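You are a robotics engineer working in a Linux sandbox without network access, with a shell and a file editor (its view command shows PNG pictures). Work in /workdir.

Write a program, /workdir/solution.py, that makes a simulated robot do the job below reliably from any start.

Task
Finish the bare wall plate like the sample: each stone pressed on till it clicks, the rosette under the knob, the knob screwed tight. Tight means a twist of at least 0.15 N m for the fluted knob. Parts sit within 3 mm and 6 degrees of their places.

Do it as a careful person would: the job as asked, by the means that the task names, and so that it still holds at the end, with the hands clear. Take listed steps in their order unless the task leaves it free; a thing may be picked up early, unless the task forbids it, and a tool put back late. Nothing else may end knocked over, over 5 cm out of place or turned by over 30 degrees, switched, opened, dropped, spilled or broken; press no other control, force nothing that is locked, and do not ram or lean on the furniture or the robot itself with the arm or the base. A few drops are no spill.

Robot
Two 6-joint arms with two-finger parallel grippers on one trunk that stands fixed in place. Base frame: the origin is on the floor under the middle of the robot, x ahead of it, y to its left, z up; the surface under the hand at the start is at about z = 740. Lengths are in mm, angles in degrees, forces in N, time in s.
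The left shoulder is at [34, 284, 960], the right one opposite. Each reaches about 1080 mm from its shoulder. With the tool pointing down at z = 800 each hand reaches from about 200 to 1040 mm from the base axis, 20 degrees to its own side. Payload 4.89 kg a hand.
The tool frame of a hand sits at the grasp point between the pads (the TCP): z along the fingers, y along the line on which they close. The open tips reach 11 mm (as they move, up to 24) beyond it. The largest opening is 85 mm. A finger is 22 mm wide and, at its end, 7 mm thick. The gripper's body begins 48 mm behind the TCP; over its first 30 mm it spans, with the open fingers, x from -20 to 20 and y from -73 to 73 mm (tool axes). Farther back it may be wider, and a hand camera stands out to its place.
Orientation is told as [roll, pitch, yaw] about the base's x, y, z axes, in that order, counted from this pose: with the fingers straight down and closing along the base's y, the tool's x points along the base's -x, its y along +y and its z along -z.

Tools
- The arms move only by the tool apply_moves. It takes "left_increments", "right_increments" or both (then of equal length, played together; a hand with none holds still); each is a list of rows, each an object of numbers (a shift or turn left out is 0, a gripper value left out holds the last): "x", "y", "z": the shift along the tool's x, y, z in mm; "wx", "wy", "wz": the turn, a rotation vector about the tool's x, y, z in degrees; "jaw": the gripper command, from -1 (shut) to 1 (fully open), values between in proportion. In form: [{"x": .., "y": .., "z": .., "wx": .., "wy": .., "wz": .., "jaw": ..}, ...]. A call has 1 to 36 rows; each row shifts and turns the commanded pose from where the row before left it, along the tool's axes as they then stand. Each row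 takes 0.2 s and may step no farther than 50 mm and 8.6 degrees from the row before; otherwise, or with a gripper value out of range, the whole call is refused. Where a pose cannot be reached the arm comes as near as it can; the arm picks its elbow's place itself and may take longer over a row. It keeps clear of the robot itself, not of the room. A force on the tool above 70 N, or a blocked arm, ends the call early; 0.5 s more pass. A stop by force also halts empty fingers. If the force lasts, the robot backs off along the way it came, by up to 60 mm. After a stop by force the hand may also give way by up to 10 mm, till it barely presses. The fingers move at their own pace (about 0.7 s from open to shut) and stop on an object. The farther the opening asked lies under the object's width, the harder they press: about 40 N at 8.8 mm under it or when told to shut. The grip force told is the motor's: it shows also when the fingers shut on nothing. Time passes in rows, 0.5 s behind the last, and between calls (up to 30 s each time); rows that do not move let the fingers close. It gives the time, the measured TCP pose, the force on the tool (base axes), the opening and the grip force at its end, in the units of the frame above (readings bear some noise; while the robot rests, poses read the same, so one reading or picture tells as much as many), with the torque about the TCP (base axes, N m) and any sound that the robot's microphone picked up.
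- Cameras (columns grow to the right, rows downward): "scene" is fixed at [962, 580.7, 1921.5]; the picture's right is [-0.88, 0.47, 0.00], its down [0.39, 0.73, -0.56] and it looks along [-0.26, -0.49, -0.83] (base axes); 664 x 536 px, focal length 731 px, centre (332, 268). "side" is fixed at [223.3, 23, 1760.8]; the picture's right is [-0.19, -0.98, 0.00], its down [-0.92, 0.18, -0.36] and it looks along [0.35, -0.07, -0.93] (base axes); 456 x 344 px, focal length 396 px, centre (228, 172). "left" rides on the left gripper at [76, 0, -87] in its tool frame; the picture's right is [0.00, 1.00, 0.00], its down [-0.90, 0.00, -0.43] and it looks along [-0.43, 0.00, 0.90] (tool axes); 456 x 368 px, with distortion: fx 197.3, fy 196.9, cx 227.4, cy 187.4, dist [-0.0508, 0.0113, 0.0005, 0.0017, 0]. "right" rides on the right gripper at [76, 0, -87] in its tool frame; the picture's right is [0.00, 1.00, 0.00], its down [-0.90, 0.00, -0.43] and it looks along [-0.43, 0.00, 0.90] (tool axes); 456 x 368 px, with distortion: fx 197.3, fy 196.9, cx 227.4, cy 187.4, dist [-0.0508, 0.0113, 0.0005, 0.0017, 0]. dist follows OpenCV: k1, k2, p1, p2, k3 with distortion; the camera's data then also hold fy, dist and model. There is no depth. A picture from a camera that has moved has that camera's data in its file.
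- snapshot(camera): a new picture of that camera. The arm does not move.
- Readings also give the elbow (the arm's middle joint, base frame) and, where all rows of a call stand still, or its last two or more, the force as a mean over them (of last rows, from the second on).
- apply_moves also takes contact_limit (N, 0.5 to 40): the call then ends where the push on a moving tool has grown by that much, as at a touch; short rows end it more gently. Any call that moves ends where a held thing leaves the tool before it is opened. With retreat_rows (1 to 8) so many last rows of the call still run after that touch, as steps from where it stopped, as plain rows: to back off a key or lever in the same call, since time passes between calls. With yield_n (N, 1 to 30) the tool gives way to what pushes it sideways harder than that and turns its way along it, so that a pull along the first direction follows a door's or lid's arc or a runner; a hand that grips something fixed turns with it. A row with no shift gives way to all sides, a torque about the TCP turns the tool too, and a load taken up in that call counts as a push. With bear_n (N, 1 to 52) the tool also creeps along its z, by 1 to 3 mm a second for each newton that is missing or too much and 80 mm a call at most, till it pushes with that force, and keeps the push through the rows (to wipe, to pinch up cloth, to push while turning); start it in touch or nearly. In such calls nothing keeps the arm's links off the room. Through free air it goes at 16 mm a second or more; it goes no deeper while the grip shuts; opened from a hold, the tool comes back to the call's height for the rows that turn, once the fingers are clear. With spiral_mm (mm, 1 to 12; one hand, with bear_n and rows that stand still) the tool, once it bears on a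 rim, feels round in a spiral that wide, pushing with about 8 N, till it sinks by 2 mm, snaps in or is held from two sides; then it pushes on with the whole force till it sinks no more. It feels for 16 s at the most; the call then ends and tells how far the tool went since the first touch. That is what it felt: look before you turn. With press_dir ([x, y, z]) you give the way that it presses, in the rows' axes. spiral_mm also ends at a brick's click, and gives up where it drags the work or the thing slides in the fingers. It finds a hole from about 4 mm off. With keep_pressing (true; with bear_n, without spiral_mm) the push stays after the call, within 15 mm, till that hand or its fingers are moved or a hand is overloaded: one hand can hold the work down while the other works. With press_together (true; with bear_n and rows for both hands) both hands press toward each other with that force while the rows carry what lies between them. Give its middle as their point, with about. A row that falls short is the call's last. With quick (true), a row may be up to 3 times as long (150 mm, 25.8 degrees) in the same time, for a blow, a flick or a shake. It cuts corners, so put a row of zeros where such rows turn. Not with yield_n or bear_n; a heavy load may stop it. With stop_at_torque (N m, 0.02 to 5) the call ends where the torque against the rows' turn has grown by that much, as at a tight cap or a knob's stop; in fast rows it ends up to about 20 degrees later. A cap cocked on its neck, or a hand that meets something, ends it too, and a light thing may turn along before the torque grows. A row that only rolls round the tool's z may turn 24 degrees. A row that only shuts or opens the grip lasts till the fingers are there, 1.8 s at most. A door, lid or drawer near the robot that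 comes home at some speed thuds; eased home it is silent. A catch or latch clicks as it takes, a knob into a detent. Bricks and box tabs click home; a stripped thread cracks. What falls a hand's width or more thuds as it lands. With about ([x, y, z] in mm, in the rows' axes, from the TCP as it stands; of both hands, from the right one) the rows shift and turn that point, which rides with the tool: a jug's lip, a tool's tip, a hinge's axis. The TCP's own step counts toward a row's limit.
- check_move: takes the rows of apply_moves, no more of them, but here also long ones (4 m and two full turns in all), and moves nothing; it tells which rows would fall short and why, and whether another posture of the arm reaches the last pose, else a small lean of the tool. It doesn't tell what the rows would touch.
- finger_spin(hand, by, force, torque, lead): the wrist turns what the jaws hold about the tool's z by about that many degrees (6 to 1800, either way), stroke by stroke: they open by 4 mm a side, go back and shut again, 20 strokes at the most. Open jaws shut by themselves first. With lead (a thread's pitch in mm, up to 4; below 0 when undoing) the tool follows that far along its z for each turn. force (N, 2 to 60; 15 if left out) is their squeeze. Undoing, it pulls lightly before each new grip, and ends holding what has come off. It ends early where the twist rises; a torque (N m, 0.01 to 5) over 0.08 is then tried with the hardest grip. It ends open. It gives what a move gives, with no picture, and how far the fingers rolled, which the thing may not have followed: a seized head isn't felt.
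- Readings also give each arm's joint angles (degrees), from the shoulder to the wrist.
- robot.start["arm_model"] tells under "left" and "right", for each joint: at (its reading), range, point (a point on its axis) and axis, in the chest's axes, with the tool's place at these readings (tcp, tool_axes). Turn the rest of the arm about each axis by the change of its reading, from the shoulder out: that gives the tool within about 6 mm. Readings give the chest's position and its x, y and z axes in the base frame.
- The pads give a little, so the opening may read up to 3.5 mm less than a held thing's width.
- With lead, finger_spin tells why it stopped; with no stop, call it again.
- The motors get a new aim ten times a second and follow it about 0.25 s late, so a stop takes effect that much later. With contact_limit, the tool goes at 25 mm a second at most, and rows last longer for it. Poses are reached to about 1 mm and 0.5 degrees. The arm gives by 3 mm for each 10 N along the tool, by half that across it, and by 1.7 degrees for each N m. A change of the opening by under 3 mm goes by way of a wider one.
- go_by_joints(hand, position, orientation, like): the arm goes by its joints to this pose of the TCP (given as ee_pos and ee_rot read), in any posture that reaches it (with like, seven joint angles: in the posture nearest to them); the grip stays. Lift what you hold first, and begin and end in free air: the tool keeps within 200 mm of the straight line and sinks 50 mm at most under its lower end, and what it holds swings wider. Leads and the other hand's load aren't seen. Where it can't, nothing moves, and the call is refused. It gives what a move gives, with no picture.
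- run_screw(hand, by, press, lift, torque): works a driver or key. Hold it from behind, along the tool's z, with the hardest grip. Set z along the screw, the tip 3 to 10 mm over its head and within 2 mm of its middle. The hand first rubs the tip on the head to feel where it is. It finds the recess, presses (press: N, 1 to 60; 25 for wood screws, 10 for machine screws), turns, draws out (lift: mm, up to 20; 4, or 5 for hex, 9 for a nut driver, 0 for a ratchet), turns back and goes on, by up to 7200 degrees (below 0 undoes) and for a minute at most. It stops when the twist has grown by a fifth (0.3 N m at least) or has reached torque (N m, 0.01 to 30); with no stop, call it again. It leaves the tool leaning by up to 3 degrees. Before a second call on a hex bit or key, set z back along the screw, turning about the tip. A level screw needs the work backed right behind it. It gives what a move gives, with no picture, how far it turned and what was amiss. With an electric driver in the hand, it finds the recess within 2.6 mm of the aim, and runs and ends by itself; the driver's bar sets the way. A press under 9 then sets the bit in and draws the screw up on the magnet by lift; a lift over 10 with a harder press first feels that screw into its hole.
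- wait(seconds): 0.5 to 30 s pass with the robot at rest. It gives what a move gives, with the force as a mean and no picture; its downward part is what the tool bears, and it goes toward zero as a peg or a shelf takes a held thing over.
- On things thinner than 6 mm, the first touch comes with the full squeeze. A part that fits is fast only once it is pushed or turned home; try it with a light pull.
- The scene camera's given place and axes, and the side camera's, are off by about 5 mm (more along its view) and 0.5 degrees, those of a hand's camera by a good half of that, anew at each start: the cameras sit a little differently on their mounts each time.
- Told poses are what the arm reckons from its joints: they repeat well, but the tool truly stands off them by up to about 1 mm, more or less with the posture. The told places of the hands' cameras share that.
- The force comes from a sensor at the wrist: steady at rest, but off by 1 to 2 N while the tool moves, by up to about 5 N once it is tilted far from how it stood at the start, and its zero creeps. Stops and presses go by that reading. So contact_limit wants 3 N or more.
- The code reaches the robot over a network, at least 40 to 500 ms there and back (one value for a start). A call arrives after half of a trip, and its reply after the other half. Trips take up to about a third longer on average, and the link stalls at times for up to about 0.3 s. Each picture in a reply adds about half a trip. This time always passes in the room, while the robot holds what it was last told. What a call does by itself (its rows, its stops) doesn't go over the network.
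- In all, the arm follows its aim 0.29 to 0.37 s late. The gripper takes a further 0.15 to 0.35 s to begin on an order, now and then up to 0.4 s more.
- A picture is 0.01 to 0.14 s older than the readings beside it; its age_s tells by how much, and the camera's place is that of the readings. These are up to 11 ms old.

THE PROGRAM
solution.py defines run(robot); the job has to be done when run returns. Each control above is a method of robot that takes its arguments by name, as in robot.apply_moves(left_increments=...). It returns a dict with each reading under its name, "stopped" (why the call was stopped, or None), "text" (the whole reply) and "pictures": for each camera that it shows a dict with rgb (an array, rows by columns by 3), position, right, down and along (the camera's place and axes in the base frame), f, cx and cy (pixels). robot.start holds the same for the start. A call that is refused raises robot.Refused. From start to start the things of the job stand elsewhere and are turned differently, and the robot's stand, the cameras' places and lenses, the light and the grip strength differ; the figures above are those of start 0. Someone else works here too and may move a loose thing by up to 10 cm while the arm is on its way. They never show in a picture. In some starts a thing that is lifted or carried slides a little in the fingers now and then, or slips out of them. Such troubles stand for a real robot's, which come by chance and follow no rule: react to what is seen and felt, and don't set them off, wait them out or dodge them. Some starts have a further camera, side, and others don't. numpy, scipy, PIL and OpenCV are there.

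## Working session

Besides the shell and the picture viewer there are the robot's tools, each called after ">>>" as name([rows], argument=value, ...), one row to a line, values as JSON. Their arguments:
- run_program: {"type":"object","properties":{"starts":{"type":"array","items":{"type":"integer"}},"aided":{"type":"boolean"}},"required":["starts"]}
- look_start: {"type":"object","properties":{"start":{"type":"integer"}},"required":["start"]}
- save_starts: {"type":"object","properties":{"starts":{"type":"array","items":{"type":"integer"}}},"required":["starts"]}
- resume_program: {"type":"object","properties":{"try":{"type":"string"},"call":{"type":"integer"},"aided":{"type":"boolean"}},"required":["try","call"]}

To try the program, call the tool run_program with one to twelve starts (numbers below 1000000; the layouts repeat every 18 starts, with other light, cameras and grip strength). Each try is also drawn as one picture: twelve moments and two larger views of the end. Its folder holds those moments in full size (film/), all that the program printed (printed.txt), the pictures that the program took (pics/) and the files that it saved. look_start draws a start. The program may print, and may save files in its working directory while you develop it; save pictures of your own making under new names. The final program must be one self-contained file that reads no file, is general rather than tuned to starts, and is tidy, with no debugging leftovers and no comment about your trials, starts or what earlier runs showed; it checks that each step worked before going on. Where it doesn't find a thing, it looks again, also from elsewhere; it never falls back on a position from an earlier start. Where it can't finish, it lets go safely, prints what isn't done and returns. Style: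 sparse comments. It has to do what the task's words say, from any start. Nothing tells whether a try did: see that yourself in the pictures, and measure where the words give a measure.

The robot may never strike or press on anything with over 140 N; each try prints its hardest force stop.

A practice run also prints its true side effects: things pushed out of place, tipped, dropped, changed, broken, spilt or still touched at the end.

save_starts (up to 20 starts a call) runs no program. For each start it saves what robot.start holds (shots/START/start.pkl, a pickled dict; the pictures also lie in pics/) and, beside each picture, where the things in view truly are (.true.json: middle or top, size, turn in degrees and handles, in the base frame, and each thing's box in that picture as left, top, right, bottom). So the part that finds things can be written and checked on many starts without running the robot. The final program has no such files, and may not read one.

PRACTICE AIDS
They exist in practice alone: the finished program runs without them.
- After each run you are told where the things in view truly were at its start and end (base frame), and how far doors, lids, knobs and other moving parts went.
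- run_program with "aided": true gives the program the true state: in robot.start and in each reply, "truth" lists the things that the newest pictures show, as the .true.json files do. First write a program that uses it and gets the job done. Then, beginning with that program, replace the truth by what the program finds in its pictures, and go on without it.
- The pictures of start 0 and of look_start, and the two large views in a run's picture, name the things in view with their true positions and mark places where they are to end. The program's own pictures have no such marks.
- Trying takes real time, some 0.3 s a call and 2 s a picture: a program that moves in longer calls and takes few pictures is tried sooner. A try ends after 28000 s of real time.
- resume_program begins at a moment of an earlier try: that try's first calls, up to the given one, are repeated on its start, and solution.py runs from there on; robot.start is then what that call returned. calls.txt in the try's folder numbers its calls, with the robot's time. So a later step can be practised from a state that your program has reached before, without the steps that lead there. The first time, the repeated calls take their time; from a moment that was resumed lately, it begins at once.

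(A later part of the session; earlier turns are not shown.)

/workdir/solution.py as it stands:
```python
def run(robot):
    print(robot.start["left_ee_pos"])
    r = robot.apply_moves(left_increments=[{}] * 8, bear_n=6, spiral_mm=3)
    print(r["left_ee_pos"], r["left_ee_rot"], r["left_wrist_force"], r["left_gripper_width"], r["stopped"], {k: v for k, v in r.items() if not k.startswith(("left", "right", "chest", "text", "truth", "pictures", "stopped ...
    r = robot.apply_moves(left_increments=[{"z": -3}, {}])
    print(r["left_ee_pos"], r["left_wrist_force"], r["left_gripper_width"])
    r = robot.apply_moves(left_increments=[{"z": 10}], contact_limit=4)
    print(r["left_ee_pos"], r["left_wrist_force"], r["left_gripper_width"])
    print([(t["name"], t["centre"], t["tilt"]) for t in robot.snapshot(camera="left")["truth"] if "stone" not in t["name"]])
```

```bash
cd /workdir && cat mk.sh && ./mk.sh final && wc solution.py && cat solution.py | sed -n 1,400p
```

```text
#!/bin/bash
cd /workdir
if [ "$1" = final ]; then cat dev/v0.py dev/v1.py dev/m.py > solution.py; else cat dev/v0.py dev/v1.py dev/m.py dev/dbg.py $1 > solution.py; fi
python3 -m py_compile solution.py && rm -rf __pycache__; python3 -m pyflakes solution.py 2>/dev/null; wc -l solution.py
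1598 solution.py
 1598  8957 74789 solution.py
"""Finishes the bare wall plate like the sample: stones, then rosette, then knob.

Lengths are in mm, angles in degrees, forces in N, all in the base frame unless said otherwise.
"""
from dataclasses import dataclass

import cv2
import numpy as np
from scipy.ndimage import gaussian_filter1d
from scipy.optimize import least_squares, linear_sum_assignment
from scipy.spatial.transform import Rotation

UP = np.array([0.0, 0.0, 1.0])
TOOL_DOWN = np.diag([-1.0, 1.0, -1.0])
TABLE = 740.0

# The plate; heights count from the table.
PLATE_RADIUS, PLATE_FLOOR, RIM_INSIDE, RIM_TOP = 126.0, 7.0, 105.0, 16.0
PEG_TOP, STUD_TOP = 13.0, 26.0
FLOOR = TABLE + PLATE_FLOOR
PEG_RING, STUD_RING = 13.8, 26.0
PEG_POLAR = ([(45.0, a) for a in range(0, 360, 90)] + [(83.0, a) for a in range(0, 360, 90)]
             + [(83.0, a) for a in range(45, 360, 90)])
PEGS = np.array([[r * np.cos(np.radians(a)), r * np.sin(np.radians(a))] for r, a in PEG_POLAR])
STUD = len(PEGS)  # its number among the engraved rings

# The easel: the sample's stones lie in a leaning plane whose middle is set back from the label.
SAMPLE_HEIGHT, SAMPLE_LEAN, SAMPLE_SETBACK = 181.0, 30.0, 62.0
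EASEL_HALF_WIDTH, EASEL_DEPTH, EASEL_HEIGHT = 138.0, 190.0, 325.0

COLOURS = ("red", "green", "blue")
PLAIN, GOLD, GLASS, HOLE = range(4)
PETAL_PITCH = 22.5
KNOB_START, KNOB_SEAT, THREAD_PITCH = 23.7, 17.6, 1.0

# The arms, and the hand in tool axes.
WRIST_OFFSET, WRIST_LINK, WRIST_RADIUS, TOOL_LENGTH = 127.0, 100.0, 60.0, 242.0
MIN_STRETCH, MAX_STRETCH, EASY_REACH = 180.0, 800.0, 880.0
FULL_OPENING, FINGER_HALF_WIDTH = 85.0, 11.0
FINGER_THICKNESS = ((0, 7), (6, 8), (12, 10), (20, 14), (28, 19), (45, 28))  # by distance from the tip
GRIPPER_BODY = np.array([[x, y, z] for x in (-20, 20) for y in (-73, 73) for z in (-48, -78)], float)
HAND_POINTS = np.array([[x * dx, y * dy, z] for dx in (-1, 0, 1) for dy in (-1, 0, 1) for x, y, z in (
    (11, 30, 24), (15, 55, -15), (20, 73, -48), (20, 73, -78), (65, 45, -105), (65, 45, -150), (50, 50, -220),
    (55, 55, -300))] + [[100, y, z] for y in (-25, 25) for z in (-75, -115)], float)

# The way of working.
PARK = np.array([430.0, 520.0, 960.0])
MAIN_SURVEY = ((520, 230, 0), (680, 230, 25))  # x, y to the hand's side, lean
WIDER_SURVEY = ((450, 430, 0), (680, 450, 25), (700, 40, 25), (430, 60, 0))
SAMPLE_VIEWS = ((30, 0, 190), (30, 0, 230), (90, 120, 220), (90, -120, 220))  # back, aside, height
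VIEWS_ROUND = ((70, 0, 20, 85), (0, 0, 20, 85), (-70, 0, 20, 85), (0, 25, -10, 75))  # yaw, lean, beyond, height
LEANS, TIPPING_LEANS = (0, 10, 17, 24, 30), (-55, -35, -15, 0, 15, 35)
LIFT, PICK_SPARE, RELEASE_SPARE = 48.0, 12.0, 7.0
AMPLE_ROOM, BULK_MARGIN = 7.0, 10.0
TOUCH, TUG, PRESS = 5.0, 3.5, 14.0
TIGHTEN, TIGHT = 0.25, 0.17  # N m
FAINT_MATCH, GOOD_MATCH, HOLE_WEIGHT = 0.1, 0.42, 4.0
MAX_SETBACKS = 14


def swept(profile, foot, axis=UP):
    """Points on the surface that a profile of (height, radius) pairs sweeps about an axis."""
    u = np.cross(axis, [0.6, 0.0, 0.8])
    u = u / np.linalg.norm(u)
    a = np.radians(np.arange(0, 360, 7.5))[:, None]
    circle = np.cos(a) * u + np.sin(a) * np.cross(axis, u)
    return np.vstack([foot + z * axis + r * circle for z, r in profile])


def dome(radius, shoulder, top):
    return tuple((shoulder + (top - shoulder) * np.sin(a), radius * np.cos(a)) for a in np.linspace(0, np.pi / 2, 7))


@dataclass(frozen=True)
class Shape:
    radius: float
    height: float
    grip: float = 0.0  # height of the finger tips over its foot when it is held
    feature: tuple = ()  # the profile by which it is located
    pieces: tuple = ()  # material and profile of each, from the foot up

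    def hull(self, foot, margin=0.0):
        return swept(((0, self.radius + margin), (self.height, self.radius + margin)), foot)


def stone_shape(radius, glass_radius):
    glass, setting = ((5.8, glass_radius),) + dome(glass_radius, 9.0, 17.7), ((0, radius - 0.3), (5.8, radius - 0.3))
    return Shape(radius, 18.0, 2.0, glass, (BORE, (GOLD, setting), (GLASS, glass)))


BORE = (HOLE, ((0, 2.4),))
ROSETTE_FACE = ((10.6, 16.2),)
KNOB_FOOT = ((0, 9.6), (9.8, 6.3))
KNOB_HEAD = ((10.0, 7.0), (12.5, 11.4), (20.5, 11.4), (24.7, 8.3), (27.7, 3.5), (29.0, 0.0))
SHAPES = {
    "red": stone_shape(12.5, 11.9),
    "green": stone_shape(10.0, 9.2),
    "blue": stone_shape(10.0, 9.4),
    "rosette": Shape(22.0, 10.6, 1.5, ((10.6, 3.0),), (BORE, (GOLD, ((0, 13.8),)), (PLAIN, ((0, 22), (8, 22))),
                                                       (GOLD, ROSETTE_FACE), (HOLE, ((10.6, 2.4),)))),
    "knob": Shape(12.0, 29.0, 7.0, KNOB_FOOT + KNOB_HEAD, (BORE, (GOLD, KNOB_FOOT), (GOLD, KNOB_HEAD))),
}
PLATE_SHAPE = Shape(PLATE_RADIUS, RIM_TOP)


def heading(degrees):
    a = np.radians(degrees)
    return np.stack([np.cos(a), np.sin(a)], -1)


def turned(points, degrees):
    c, s = heading(degrees)
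    return np.asarray(points, float) @ np.array([[c, s], [-s, c]])


def at_height(xy, z):
    xy = np.asarray(xy, float)
    return np.concatenate([xy, np.broadcast_to(np.asarray(z, float)[..., None], xy.shape[:-1] + (1,))], -1)


def over_table(xy, height=0.0):
    return at_height(xy, TABLE + height)


def wrapped(degrees, period):
    return (degrees + period / 2) % period - period / 2


def blurred(image, sigma):
    return cv2.GaussianBlur(image, (0, 0), sigma)


def peak_offset(before, top, after):
    return np.clip(0.5 * (before - after) / np.minimum(before - 2 * top + after, -1e-9), -1, 1)


class View:
    """A picture with its camera. mount corrects the told place: a shift and a turn in camera axes."""

    def __init__(self, picture, mount=np.zeros(6)):
        self.picture = picture
        u, _, v = np.linalg.svd(np.array([picture["right"], picture["down"], picture["along"]], float).T)
        self.origin = np.asarray(picture["position"], float) + u @ v @ mount[:3]
        self.axes = u @ v @ Rotation.from_rotvec(mount[3:], degrees=True).as_matrix()
        self.focal = np.array([picture["f"], picture.get("fy", picture["f"])], float)
        self.centre = np.array([picture["cx"], picture["cy"]], float)
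        self.dist = np.array(picture.get("dist", np.zeros(5)), float)
        self.rgb = picture["rgb"]
        self.hiding = []  # outlines of things in the way

    def distorted(self, n):
        k1, k2, p1, p2, k3 = self.dist
        x, y = n[..., 0], n[..., 1]
        r2 = np.minimum(x * x + y * y, 4.0)
        gain = 1 + r2 * (k1 + r2 * (k2 + r2 * k3))
        return np.stack([x * gain + 2 * p1 * x * y + p2 * (r2 + 2 * x * x),
                         y * gain + 2 * p2 * x * y + p1 * (r2 + 2 * y * y)], -1)

    def depth(self, points):
        return (np.asarray(points, float) - self.origin) @ self.axes[:, 2]

    def project(self, points):
        q = (np.asarray(points, float) - self.origin) @ self.axes
        return self.distorted(q[..., :2] / np.maximum(q[..., 2:], 1e-3)) * self.focal + self.centre

    def rays(self, pixels):
        seen = (np.asarray(pixels, float) - self.centre) / self.focal
        n = seen
        for _ in range(8):
            n = n + seen - self.distorted(n)
        return at_height(n, 1.0) @ self.axes.T

    def on_level(self, pixels, z):
        """Where the pixels' rays meet the level z."""
        ray = self.rays(pixels)
        run = (z - self.origin[2]) / np.minimum(ray[..., 2], -1e-3)
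        return self.origin[:2] + ray[..., :2] * run[..., None]

    def inside(self, pixels, margin=0):
        rows, cols = self.rgb.shape[:2]
        return ((pixels >= margin) & (pixels <= np.array([cols, rows]) - 1 - margin)).all(-1)

    def sample(self, image, pixels):
        p = pixels.astype(np.float32)
        return cv2.remap(image, p[..., 0], p[..., 1], cv2.INTER_LINEAR, borderMode=cv2.BORDER_REPLICATE)

    def level_grid(self, centre, z, half, step):
        """The pixels of a square grid on the level z; x runs along its columns."""
        a = np.arange(-half, half + step / 2, step)
        return self.project(at_height(np.stack(np.meshgrid(a, a), -1) + centre, z))

    def logs(self):
        return np.log(blurred(self.rgb.astype(np.float32), 0.6) + 10)


def colourfulness(logs):
    """For each colour of stone, by how much its channel outweighs the other two."""
    r, g, b = np.moveaxis(logs, -1, 0)
    return {"red": (r - np.maximum(g, b)) - 0.45 - 0.5 * np.maximum(g - b - 0.2, 0),
            "green": g - np.maximum(r, b) + 0.03, "blue": b - np.maximum(r, g) - 0.03}


def goldness(logs):
    r, g, b = np.moveaxis(logs, -1, 0)
    return np.clip(np.minimum(2 * g - r - b, 0.3 + 3 * (r - g)), 0.05, 0.7)


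@dataclass
class Plate:
    centre: np.ndarray
    yaw: float

    def pegs(self):
        return self.centre + turned(PEGS, self.yaw)

    def ring_centres(self):
        return np.vstack([self.pegs(), self.centre])


def plate_roughly(views):
    """The middle of the brown disc with bare table round it, or None."""
    middle, half, step = np.array([700.0, 0.0]), 600, 5
    a = np.arange(-170, 171, step)
    radius = np.hypot(*np.meshgrid(a, a))
    disc, collar = (radius < PLATE_RADIUS - 8), (radius > PLATE_RADIUS + 12) & (radius < 170)
    votes = weight = 0
    for view in views:
        pixels = view.level_grid(middle, TABLE + 10, half, step)
        r, g, b = np.moveaxis(view.sample(view.logs(), pixels), -1, 0)
        seen = view.inside(pixels) & (r > 4.0) & (r - b > 0.02) & (g < 5.55)
        if seen.sum() < 500:
            continue
        brown = (r - b) + 1.5 * (r - g)
        brown = brown - np.median(brown[seen]) > 0.35
        votes = votes + (seen & brown).astype(np.float32)
        weight = weight + seen.astype(np.float32)
    if np.isscalar(weight):
        return None

    def share(mask):
        kernel = mask.astype(np.float32) / mask.sum()
        return cv2.filter2D(votes, -1, kernel) / (cv2.filter2D(weight, -1, kernel) + 0.1)

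    _, best, _, where = cv2.minMaxLoc(share(disc) - share(collar))
    return middle - half + step * np.array(where) if best > 0.5 else None


class Engraving:
    """How well the engraved rings match at each place of the plate's floor, as seen in one view."""
    STEP = 0.5

    def __init__(self, view, centre, reach, stones):
        self.view, self.stones = view, stones
        half = RIM_INSIDE + reach
        self.corner = centre - half
        pixels = view.level_grid(centre, FLOOR, half, self.STEP)
        logs = view.logs()
        self.covered = covering(view, view.hiding)
        glass = {colour: level > 0.2 for colour, level in colourfulness(logs).items()}
        hidden = cv2.dilate(np.any(list(glass.values()), 0).astype(np.uint8), np.ones((5, 5), np.uint8)) | self.covered
        grey = view.sample(np.log(view.rgb[..., :2].sum(-1).astype(np.float32) + 20), pixels)
        lines = np.clip((blurred(grey, 0.4 / self.STEP) - blurred(grey, 1.4 / self.STEP)) / 0.06, -1.5, 1.5)
        lines *= view.inside(pixels, 2) * (1 - view.sample(hidden.astype(np.float32), pixels))
        self.small, self.large = (cv2.filter2D(lines, -1, self.ring(r)) for r in (PEG_RING, STUD_RING))
        pixels = view.level_grid(centre, FLOOR + 11, half, self.STEP)
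        self.glass = {colour: blurred(view.sample((glass[colour] & ~self.covered).astype(np.float32), pixels)
                                      * view.inside(pixels), 6 / self.STEP) for colour in set(stones.values())}

    def ring(self, radius):
        n = int((radius + 3) / self.STEP)
        a = np.arange(-n, n + 1) * self.STEP
        off = np.hypot(*np.meshgrid(a, a)) - radius
        line = np.exp(-0.5 * (off / 0.5) ** 2)
        inner = np.exp(-0.5 * ((off + 1.6) / 0.6) ** 2)
        return ((line / line.sum() - 0.5 * inner / inner.sum()) / 1.5).astype(np.float32)

    def search(self, centre, reach, yaws):
        """The best whole pattern within reach of centre."""
        small, large = (cv2.dilate(m, np.ones((5, 5), np.uint8)) for m in (self.small, self.large))
        n = int(reach / self.STEP)
        middle = (centre - self.corner) / self.STEP

        def window(response, offset):
            x, y = np.round(middle + offset / self.STEP).astype(int)
            return response[y - n:y + n + 1, x - n:x + n + 1]

        best = (-np.inf, None)
        for yaw in yaws:
            places = turned(PEGS, yaw)
            total = window(large, np.zeros(2)) + sum(window(small, place) for place in places)
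            total = total + sum(window(self.glass[colour], places[peg]) for peg, colour in self.stones.items())
            _, score, _, where = cv2.minMaxLoc(blurred(total, 1.5))
            if score > best[0]:
                best = (score, Plate(centre + (np.array(where) - n) * self.STEP, float(yaw)))
        return best[1]

    def rings(self, plate, reach):
        """The rings found near their places on that plate: their numbers, pixels and strengths."""
        n, found = int(reach / self.STEP), []
        for k, place in enumerate(plate.ring_centres()):
            if k in self.stones:
                stone = fit_part(self.view, self.stones[k], place, FLOOR, self.covered)
                if stone is not None:
                    found.append((k, self.view.project(at_height(stone, FLOOR)), 0.5))
                continue
            response = self.small if k < len(PEGS) else self.large
            x, y = np.round((place - self.corner) / self.STEP).astype(int)
            w = response[y - n:y + n + 1, x - n:x + n + 1]
            _, top, _, (i, j) = cv2.minMaxLoc(w)
            if top > 0.15 and 0 < i < 2 * n and 0 < j < 2 * n:
                fine = [x - n + i + peak_offset(*w[j, i - 1:i + 2]), y - n + j + peak_offset(*w[j - 1:j + 2, i])]
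                middle = at_height(self.corner + np.array(fine) * self.STEP, FLOOR)
                found.append((k, self.view.project(middle), top))
        return [np.array(column) for column in zip(*found)] if found else None


def ring_errors(view, rings, plate, height_error=0.0):
    numbers, pixels, strengths = rings
    errors = view.on_level(pixels, FLOOR + height_error) - plate.ring_centres()[numbers]
    return errors * np.minimum(strengths / 0.6, 1)[:, None]


def find_plate(view, guess, reach, turn, stones, tolerance=0.8):
    """The plate's place from its engraved rings, within reach and turn of the guess, or None."""
    engraving = Engraving(view, guess.centre, reach + 8, stones)
    start = engraving.search(guess.centre, reach, guess.yaw + np.arange(-turn, turn + 0.5, 1.0))
    rings = engraving.rings(start, 4.0)
    if rings is None or len(rings[0]) < 4:
        return None

    def plate(x):
        return Plate(start.centre + x[:2], start.yaw + x[2])

    fit = least_squares(lambda x: np.append(ring_errors(view, rings, plate(x), x[3]), 0.15 * x[3]), np.zeros(4),
                        loss="cauchy", f_scale=tolerance / 2)
    errors = np.linalg.norm(fit.fun[:-1].reshape(-1, 2), axis=1) / np.minimum(rings[2] / 0.6, 1)
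    good = errors < tolerance
    return plate(fit.x) if good.sum() >= 4 and rings[2][good].sum() > (1.8 if reach < 10 else 2.6) else None


def calibrate(pictures, plate):
    """A hand camera's mount error and the plate's place, from views of the plate; None if they don't agree."""
    x = np.zeros(9)

    def placed(x):
        return Plate(plate.centre + x[6:8], plate.yaw + x[8])

    for reach in (12.0, 4.0, 3.0):
        seen = []
        for picture in pictures:
            now = placed(x)
            engraving = Engraving(View(picture, x[:6]), now.centre, reach + 8, {})
            rings = engraving.rings(engraving.search(now.centre, reach, now.yaw + np.arange(-3, 4)), 4.0)
            if rings is not None:
                seen.append((picture, rings))
        if len(seen) < 3:
            return None

        def residuals(x):
            errors = [ring_errors(View(picture, x[:6]), rings, placed(x)).ravel() for picture, rings in seen]
            return np.concatenate(errors + [x[:3] * 0.05, x[3:6] * 0.6])

        fit = least_squares(residuals, x, loss="soft_l1", f_scale=0.3)
        x = fit.x
    return (x[:6], placed(x)) if (np.abs(fit.fun) < 0.6).sum() > max(60, 0.7 * len(fit.fun)) else None


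def contrast(view, kind):
    """A picture that is high on the kind's feature and low round it."""
    if kind == "knob":
        return 0.6 * blurred(goldness(view.logs()), 0.9)
    r, g, b = np.moveaxis(blurred(view.rgb.astype(np.float32), 0.6), -1, 0)
    if kind == "rosette":
        return -0.5 * np.log(r + g + 120)
    high, low = {"red": (r, g), "green": (g, r), "blue": (b, r)}[kind]
    return (high - low) / (high + low + 40)


def fit_part(view, kind, xy, foot, covered=None):
    """Fits the outline of an upright part to its edges. Gives its place, or None if they don't match."""
    shape, image = SHAPES[kind], contrast(view, kind)
    normals = heading(np.arange(0, 360, 10.0))
    along = np.arange(-3.5, 3.6, 0.25)
    xy = np.array(xy, float)
    for _ in range(5):
        outline = view.project(swept(shape.feature, at_height(xy, foot)))
        rim = outline[np.argmax(outline @ normals.T, 0)]
        if not view.inside(rim, 2).all() or (covered is not None and (
                view.sample(covered.astype(np.uint8), rim[None]).mean() > 0.2)):
            return None
        profiles = view.sample(image, rim[:, None] + along[:, None] * normals[:, None])
        fall = -gaussian_filter1d(profiles, 2.0, axis=1, order=1, mode="nearest") * 4
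        k = np.argmax(fall[:, 1:-1], 1) + 1
        rows = np.arange(len(k))
        offsets = along[k] + 0.25 * peak_offset(fall[rows, k - 1], fall[rows, k], fall[rows, k + 1])
        clear = np.clip(fall[rows, k] / 0.06, 0, 1)
        middle = at_height(xy + np.array([[0, 0], [1, 0], [0, 1]]), foot + shape.feature[-1][0] * 0.7)
        pixels = view.project(middle)
        design = np.c_[normals @ (pixels[1:] - pixels[0]).T, np.ones(len(k))]
        weights = clear
```

```bash
cd /workdir && sed -n 400,800p solution.py
```

```text
        weights = clear
        for _ in range(6):
            root = np.sqrt(weights)[:, None]
            step = np.linalg.lstsq(np.vstack([design * root, np.diag([0.05, 0.05, 0.7])]),
                                   np.append(offsets * root[:, 0], np.zeros(3)), rcond=None)[0]
            errors = offsets - design @ step
            weights = clear / (1 + (errors / 0.6) ** 2)
        xy += step[:2]
    match = np.mean((np.abs(errors) < 0.8) & (clear > 0.4))
    return xy if match > 0.45 and abs(step[2]) < 2.5 else None


def stone_sits(view, plate, peg, colour):
    place = plate.pegs()[peg]
    xy = fit_part(view, colour, place, FLOOR)
    return xy is not None and np.linalg.norm(xy - place) < 2.5


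def petal_yaw(view, xy, foot):
    """The direction of a gap between the rosette's petals."""
    angles = np.arange(0, 360, 1.5)
    pixels = view.project(at_height(xy + np.array([20.0, 20.7, 21.4])[:, None, None] * heading(angles), foot + 8.5))
    light = view.sample(view.logs()[..., 2], pixels).mean(0)
    light = np.clip(light - gaussian_filter1d(light, 8, mode="wrap"), -0.15, 0.15)
    return np.degrees(np.angle(-(light * np.exp(16j * np.radians(angles))).sum())) / 16


def blobs(mask):
    """Middle and area of each patch of the mask, its holes and dents filled."""
    for contour in cv2.findContours(mask.astype(np.uint8), cv2.RETR_EXTERNAL, cv2.CHAIN_APPROX_NONE)[0]:
        hull = cv2.convexHull(contour)
        m = cv2.moments(hull)
        if m["m00"] > 4 and cv2.contourArea(contour) > 0.55 * m["m00"]:
            yield np.array([m["m10"], m["m01"]]) / m["m00"], m["m00"] + cv2.arcLength(hull, True) / 2


def stone_blobs(logs):
    return [(colour, pixel, area) for colour, level in colourfulness(logs).items()
            for pixel, area in blobs(level > 0.25)]


def pixel_area(view, points):
    return cv2.contourArea(cv2.convexHull(view.project(points).astype(np.float32)))


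def covering(view, outlines):
    mask = np.zeros(view.rgb.shape[:2], np.uint8)
    for points in outlines:
        points = points[view.depth(points) > 20]
        if len(points) > 2:
            pixels = np.clip(view.project(points), -5000, 5000)
            cv2.fillConvexPoly(mask, cv2.convexHull(np.round(pixels).astype(np.int32)), 1)
    return mask > 0


@dataclass
class Easel:
    """middle is that of the sample's stones; yaw is 0 where the label faces the robot squarely."""
    middle: np.ndarray
    yaw: float = 0.0
    spin: float = 0.0

    def stones(self):
        across, up = turned(PEGS, self.spin).T
        back, rise = heading(90 - SAMPLE_LEAN)
        return self.middle[..., None, :] + at_height(turned(np.c_[up * back, -across], self.yaw), up * rise)

    def corners(self, margin):
        front, back, top = -SAMPLE_SETBACK - margin, EASEL_DEPTH - SAMPLE_SETBACK + margin, EASEL_HEIGHT + margin
        side = np.array([[front, 0], [front, 85], [front + 20, 200], [60, top], [back, top], [back, 0]])
        side = np.vstack([np.linspace(a, b, 4) for a, b in zip(side, np.roll(side, 1, 0))])
        return np.vstack([at_height(self.middle[:2] + turned(np.c_[side[:, 0], np.full(len(side), y)], self.yaw),
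                                    self.middle[2] - SAMPLE_HEIGHT + side[:, 1])
                          for y in np.linspace(-1, 1, 5) * (EASEL_HALF_WIDTH + margin)])

    def distance(self, points):
        """At most the distance from the points to the easel and its sample."""
        x, y = turned(points[..., :2] - self.middle[:2], -self.yaw).T
        z = points[..., 2] - self.middle[2]
        out, rise = heading(SAMPLE_LEAN)
        face = np.maximum(-x - SAMPLE_SETBACK, z * rise - x * out - 10)
        face = np.maximum(face, z + SAMPLE_HEIGHT - EASEL_HEIGHT)
        side = np.abs(y) - EASEL_HALF_WIDTH
        body = np.where((face > 0) & (side > 0), np.hypot(face, side), np.maximum(face, side))
        return np.minimum(body, np.sqrt((x + 14 * out) ** 2 + y ** 2 + (z - 14 * rise) ** 2) - 18)


def find_sample(view):
    """The easel and, for each peg, the colour seen on the sample (None where hidden); or None."""
    found = [b for b in stone_blobs(view.logs()) if b[2] < 2500]
    if len(found) < 6:
        return None
    pixels = np.array([b[1] for b in found])
    marks = np.ones(view.rgb.shape[:2], np.uint8)
    marks[tuple(np.round(pixels).astype(int).T[::-1])] = 0
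    gaps = cv2.distanceTransform(marks, cv2.DIST_L2, 5)
    grid = np.stack(np.meshgrid(np.arange(600, 1400, 6.0), np.arange(-500, 500, 6.0)), -1).reshape(-1, 2)
    grid = over_table(grid, SAMPLE_HEIGHT)
    grid = grid[(view.depth(grid) > 150) & view.inside(view.project(grid), -40)]
    if not 0 < len(grid) < 32000:
        return None
    best = (-1, None)
    for spin in range(0, 90, 9):
        points = Easel(grid, 0.0, spin).stones()
        at = view.project(points)
        off = view.sample(gaps, at) * view.depth(points) / view.focal[0]
        score = (np.exp(-0.5 * (off / 8) ** 2) * view.inside(at)).sum(1)
        if score.max() > best[0]:
            best = (score.max(), Easel(grid[score.argmax()], 0.0, spin))
    start = best[1]

    def easel(x):
        return Easel(start.middle + x[:3], x[3], start.spin + x[4])

    def misses(x):
        points = easel(x).stones()
        return (view.project(points)[:, None] - pixels) * (view.depth(points) / view.focal[0])[:, None, None]

    x = np.zeros(5)
    for limit in (16, 10, 6):
        off = np.linalg.norm(misses(x), axis=2)
        pegs = np.flatnonzero(off.min(1) < limit)
        if len(pegs) < 7:
            return None
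        nearest = off.argmin(1)[pegs]
        x = least_squares(lambda x: np.append(misses(x)[pegs, nearest], [0.2 * x[2], 0.3 * x[3]]), x,
                          loss="soft_l1").x
    colours = [None] * len(PEGS)
    for peg, k in zip(pegs, nearest):
        colours[peg] = found[k][0]
    return easel(x), colours


@dataclass(eq=False)
class Part:
    kind: str
    xy: np.ndarray
    range: float = 0.0  # from how far it was seen


def find_parts(view, plate, easel):
    """The loose parts on the table that this view shows."""
    logs = view.logs()
    slack = 3 if "dist" in view.picture else 20
    taken = covering(view, [PLATE_SHAPE.hull(over_table(plate.centre), slack), easel.corners(slack + 3)])
    probes = view.level_grid(plate.centre, TABLE, 400, 20).reshape(-1, 1, 2)
    probes = probes[view.inside(probes)[:, 0]]
    if len(probes) < 20:
        return []
    tones = view.sample(logs, probes)[:, 0][view.sample(taken.astype(np.uint8), probes)[:, 0] == 0]
    tones = tones[tones[:, 0] > 4.3]
    if len(tones) < 10:
        return []
    tint = np.median(tones - tones[:, 1:2], 0)

    def ring(xy, radius, z):
        pixels = view.project(over_table(xy + radius * heading(np.arange(0, 360, 15.0)), z))
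        return view.sample(logs, pixels[None])[0]

    def on_bare_table(xy, radius):
        tones = ring(xy, radius + 12, 0)
        bare = (np.abs(tones - tones[:, 1:2] - tint).max(1) < 0.17) & (tones[:, 0] > 4.0)
        return 280 < xy[0] < 1150 and abs(xy[1]) < 700 and bare.mean() > 0.3

    candidates = stone_blobs(logs)
    stones = np.max(list(colourfulness(logs).values()), 0) > 0.1
    gold = (logs[..., 1] - logs[..., 2] + tint[2] > 0.33) & (logs[..., 0] > logs[..., 1]) & ~stones & ~taken
    candidates += [("gold", pixel, area) for pixel, area in blobs(gold)]
    parts = []
    for kind, pixel, area in candidates:
        if kind == "gold":
            top = SHAPES["rosette"].height
            xy = view.on_level(pixel, TABLE + top)
            face = np.concatenate([ring(xy, r, top)[:, 1] for r in (8, 10, 12)])
            hole = np.median(face) - min(ring(xy, r, top)[:, 1].min() for r in (0, 1.5, 3))
            large = area > 0.55 * pixel_area(view, swept(ROSETTE_FACE, over_table(xy)))
            kind = "rosette" if large and hole > np.ptp(np.percentile(face, [10, 90])) else "knob"
        shape = SHAPES[kind]
        profile = ROSETTE_FACE if kind == "rosette" else shape.feature
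        xy = view.on_level(pixel, TABLE + 0.58 * profile[0][0] + 0.42 * shape.height)
        share = area / max(pixel_area(view, swept(profile, over_table(xy))), 1)
        whole = view.inside(view.project(swept(profile, over_table(xy)))).all()
        if kind not in COLOURS and (not whole or any(np.linalg.norm(xy - p.xy) < 16 for p in parts)):
            continue
        middle = over_table(xy, 10)
        free = easel.distance(middle) > 0 and np.linalg.norm(xy - plate.centre) > PLATE_RADIUS
        free = free and not taken[tuple(pixel[::-1].astype(int))] and on_bare_table(xy, shape.radius)
        if free and (0.3 if kind in COLOURS else 0.42) < share < 1.6:
            parts.append(Part(kind, xy, float(np.linalg.norm(middle - view.origin))))
    return parts


@dataclass
class Stance:
    """How a part lies. score sums the evidence for that; match is its share of the most there could be."""
    kind: str
    axis: np.ndarray
    middle: np.ndarray
    score: float = 0.0
    match: float = 0.0


def closed(image, size):
    return cv2.morphologyEx(image, cv2.MORPH_CLOSE, np.ones((size, size), np.uint8))


def evidence(view, kind):
    """For each material of such a part, how much each pixel speaks for or against it."""
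    logs = view.logs()
    gold, light = goldness(logs), logs[..., :2].mean(-1)
    levels = {GOLD: np.clip((gold - np.percentile(gold, 55) - 0.26) / 0.12, -0.6, 1)}
    if kind in COLOURS:
        levels[GLASS] = np.clip((colourfulness(logs)[kind] - 0.12) / 0.15, -1, 1)
    levels = {material: closed(level, 3) for material, level in levels.items()}
    dark = np.clip((closed(light, 13) - light - 0.35) / 0.2, -1, 1)
    levels[HOLE] = HOLE_WEIGHT * np.minimum(dark, closed(levels[GOLD], 13))
    free = ~covering(view, view.hiding)
    return {material: level * free for material, level in levels.items()}


def silhouette(view, shape, middle, axis, half):
    """The materials of a part as the view would show them, in a window round its middle."""
    foot, canvas = middle - axis * shape.height / 2, np.zeros((2 * half + 1, 2 * half + 1), np.uint8)
    for material, profile in shape.pieces[::1 if (view.origin - foot) @ axis > 0 else -1]:
        pixels = view.project(swept(profile, foot, axis)) - view.project(middle) + half
        cv2.fillConvexPoly(canvas, cv2.convexHull(np.round(pixels * 8).astype(np.int32)), material, shift=3)
    return canvas


def best_stance(views, maps, kind, near, shifts, axes, heights):
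    """Tries all these shifts and axes, each at the heights of the middle that heights(axis) gives."""
    shape, windows = SHAPES[kind], []
    for view, levels in zip(views, maps):
        scale, centre = view.focal[0] / max(view.depth(near), 60), view.project(near)
        if view.inside(centre, 5):
            half = int(1.4 * scale * np.hypot(shape.radius, shape.height / 2))
            reach = half + int(scale * (1.5 * shifts.max() + 20))
            corner = np.round(centre) - reach
            cut = np.c_[np.eye(2), -corner], (2 * reach + 1, 2 * reach + 1)
            windows.append((view, half, corner, {m: cv2.warpAffine(level, *cut) for m, level in levels.items()}))

    def fit(middles, axis, weigh):
        score = 0
        for view, half, corner, levels in windows:
            model = silhouette(view, shape, middles.mean((0, 1)), axis, half)
            total = sum(cv2.filter2D(weigh(level), -1, (model == m).astype(np.float32)) for m, level in levels.items())
            score = score + view.sample(total, view.project(middles) - corner)
        return score.max(), middles.reshape(-1, 3)[score.argmax()], axis

    if not windows:
        return Stance(kind, UP, near)
    grid = near[:2] + np.stack(np.meshgrid(shifts, shifts), -1).reshape(-1, 2)
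    fits = [fit(np.array([at_height(grid, z) for z in heights(axis)]), axis, np.asarray) for axis in axes]
    score, middle, axis = max(fits, key=lambda f: f[0])
    return Stance(kind, axis, middle, score, score / (fit(middle[None, None], axis, np.abs)[0] + 100))


def directions(step, tilts):
    return [np.append(np.sin(np.radians(tilt)) * heading(a), np.cos(np.radians(tilt))) for tilt in tilts
            for a in np.linspace(0, 360, int(360 / step * np.sin(np.radians(tilt))) + 1, endpoint=False)]


def underside_share(view, middle):
    """How much enamel shows where only the larger, upper face of a level rosette has brass."""
    rings = np.array([10.0, 15.6, 18.5])[:, None, None] * heading(np.arange(0, 360, 5.0))
    pixels = view.project(middle + at_height(rings, SHAPES["rosette"].height / 2))
    brass, edge, enamel = np.median(view.sample(goldness(view.logs()), pixels), 1)
    return (brass - edge) / max(brass - enamel, 0.2)


def stance(views, kind, xy, floor, flat):
    """How such a part lies near xy. On a flat floor it cannot lean, nor rest any higher."""
    shape, maps = SHAPES[kind], [evidence(view, kind) for view in views]
    profile = np.vstack([piece for _, piece in shape.pieces]) - [shape.height / 2, 0]

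    def heights(axis):
        lowest = floor + (profile @ [-axis[2], np.hypot(*axis[:2])]).max()
        return [lowest] if flat else lowest + np.arange(-3, 22, 2.0)

    def axes(step):
        tilts = range(0, 91 if kind == "rosette" else 181, step)
        return directions(step, [tilt for tilt in tilts if not (flat and 0 < tilt < 80)])

    def refined(among):
        near = at_height(xy, heights(UP)[0])
        rough = best_stance(views, maps, kind, near, np.arange(-18, 19, 1.5), among, heights)
        return best_stance(views, maps, kind, rough.middle, np.arange(-4, 4.1, 0.5),
                           [axis for axis in axes(10) if axis @ rough.axis > 0.85], heights)

    upright, *tipped = axes(30)
    best = max(refined([upright]), refined(tipped), key=lambda seen: seen.score)
    if kind == "rosette" and flat and best.axis[2] == 1:
        best.axis = UP if np.median([underside_share(view, best.middle) for view in views]) < 0.5 else -UP
    return best


def likeliest(views, kinds, xy, floor, flat):
    return max((stance(views, kind, xy, floor, flat) for kind in kinds), key=lambda seen: seen.score)


def rosette_sits(view, plate):
    seen = stance([view], "rosette", plate.centre, FLOOR, flat=True)
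    return (seen.match > GOOD_MATCH and seen.axis[2] == 1 and np.linalg.norm(seen.middle[:2] - plate.centre) < 3
            and abs(wrapped(petal_yaw(view, plate.centre, FLOOR) - plate.yaw, PETAL_PITCH)) < 3.5)


def stray_places(views, kinds, plate):
    """Up to three places on the plate where the views show something like such parts, the likeliest first."""
    half, best = PLATE_RADIUS + 8, 0
    likeness = [np.max([level for kind in kinds for level in evidence(view, kind).values()], 0).clip(0, 1)
                for view in views]
    for z in FLOOR + np.arange(7, 40, 3.0):
        grids = [view.level_grid(plate.centre, z, half, 1.0) for view in views]
        votes = np.sort([blurred(view.sample(image, pixels) * view.inside(pixels), 6.0)
                         for view, image, pixels in zip(views, likeness, grids)], 0)
        best = np.maximum(best, 0.6 * votes[-1] + 0.4 * votes[-2])
    a = np.arange(-half, half + 0.5)
    best, places = best * (np.hypot(*np.meshgrid(a, a)) < half), []
    while len(places) < 3 and (peak := cv2.minMaxLoc(best))[1] > 0.25:
        places.append(plate.centre - half + np.array(peak[3]))
        cv2.circle(best, peak[3], 35, 0, -1)
    return places


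class Trouble(Exception):
    """A step did not work."""


@dataclass
class Pose:
    """A place of the TCP. The tool leans toward its heading, about the line on which the fingers close."""
    position: np.ndarray
    yaw: float = 0.0
    lean: float = 0.0

    def __post_init__(self):
        self.position = np.array(self.position, float)
        self.axes = Rotation.from_euler("yz", [-self.lean, self.yaw], degrees=True).as_matrix() @ TOOL_DOWN

    def shifted(self, by):
        return Pose(self.position + by, self.yaw, self.lean)

    def toward(self, goal, share):
        return Pose(self.position + share * (goal.position - self.position),
                    self.yaw + share * (goal.yaw - self.yaw), self.lean + share * (goal.lean - self.lean))

    def steps(self, goal):
        turn = np.hypot(goal.yaw - self.yaw, goal.lean - self.lean)
        count = int(max(np.linalg.norm(goal.position - self.position) / 45, turn / 7)) + 1
        return [self.toward(goal, k / count) for k in range(1, count + 1)]

    def place(self, points):
        return self.position + points @ self.axes.T


def tip_length(opening):
    return np.interp(opening, [0, 22, 45, 85], [24.0, 24.2, 21.7, 10.8])


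def finger_points(opening, side):
    return np.array([[x, side * (opening / 2 + share * thickness), tip_length(opening) - up]
                     for up, thickness in FINGER_THICKNESS
                     for x in np.linspace(-1, 1, 5) * FINGER_HALF_WIDTH for share in (0, 1)])


def foot_in_hand(kind, lean):
    """Where, in tool axes, the foot of an upright part lies that is gripped with this lean."""
    shape = SHAPES[kind]
    c, s = heading(lean)
    across = FINGER_HALF_WIDTH * s
    drop = (FINGER_HALF_WIDTH - across) * s + shape.grip
    return np.array([across + drop * s, 0.0, tip_length(2 * shape.radius) + drop * c])


def middle_in_hand(width, lean, depth):
    """Where, in tool axes, the middle of a part lies when the fingers reach that deep below it."""
    c, s = heading(lean)
    from_edge = min(FINGER_HALF_WIDTH * (1 - 0.7 * abs(s)), depth / (abs(s) + c) + 1)
    from_tip = (depth - from_edge * abs(s)) / c
    return np.array([np.sign(s) * (FINGER_HALF_WIDTH - from_edge), 0.0, tip_length(width) - from_tip])


def holding(foot, in_hand, yaw, lean):
    pose = Pose(foot, yaw, lean)
    return pose.shifted(-pose.axes @ in_hand)


@dataclass
class Hold:
    kind: str
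    lean: float
    foot: np.ndarray  # in tool axes


class Arm:
    def __init__(self, robot, name):
        self.robot, self.name, self.reading = robot, name, robot.start
        self.side = 1 if name == "left" else -1
        self.base = np.add(robot.start["chest position"], robot.start["arm_model"][name]["point"][0])
        self.mount = np.zeros(6)
        self.hold = None
```

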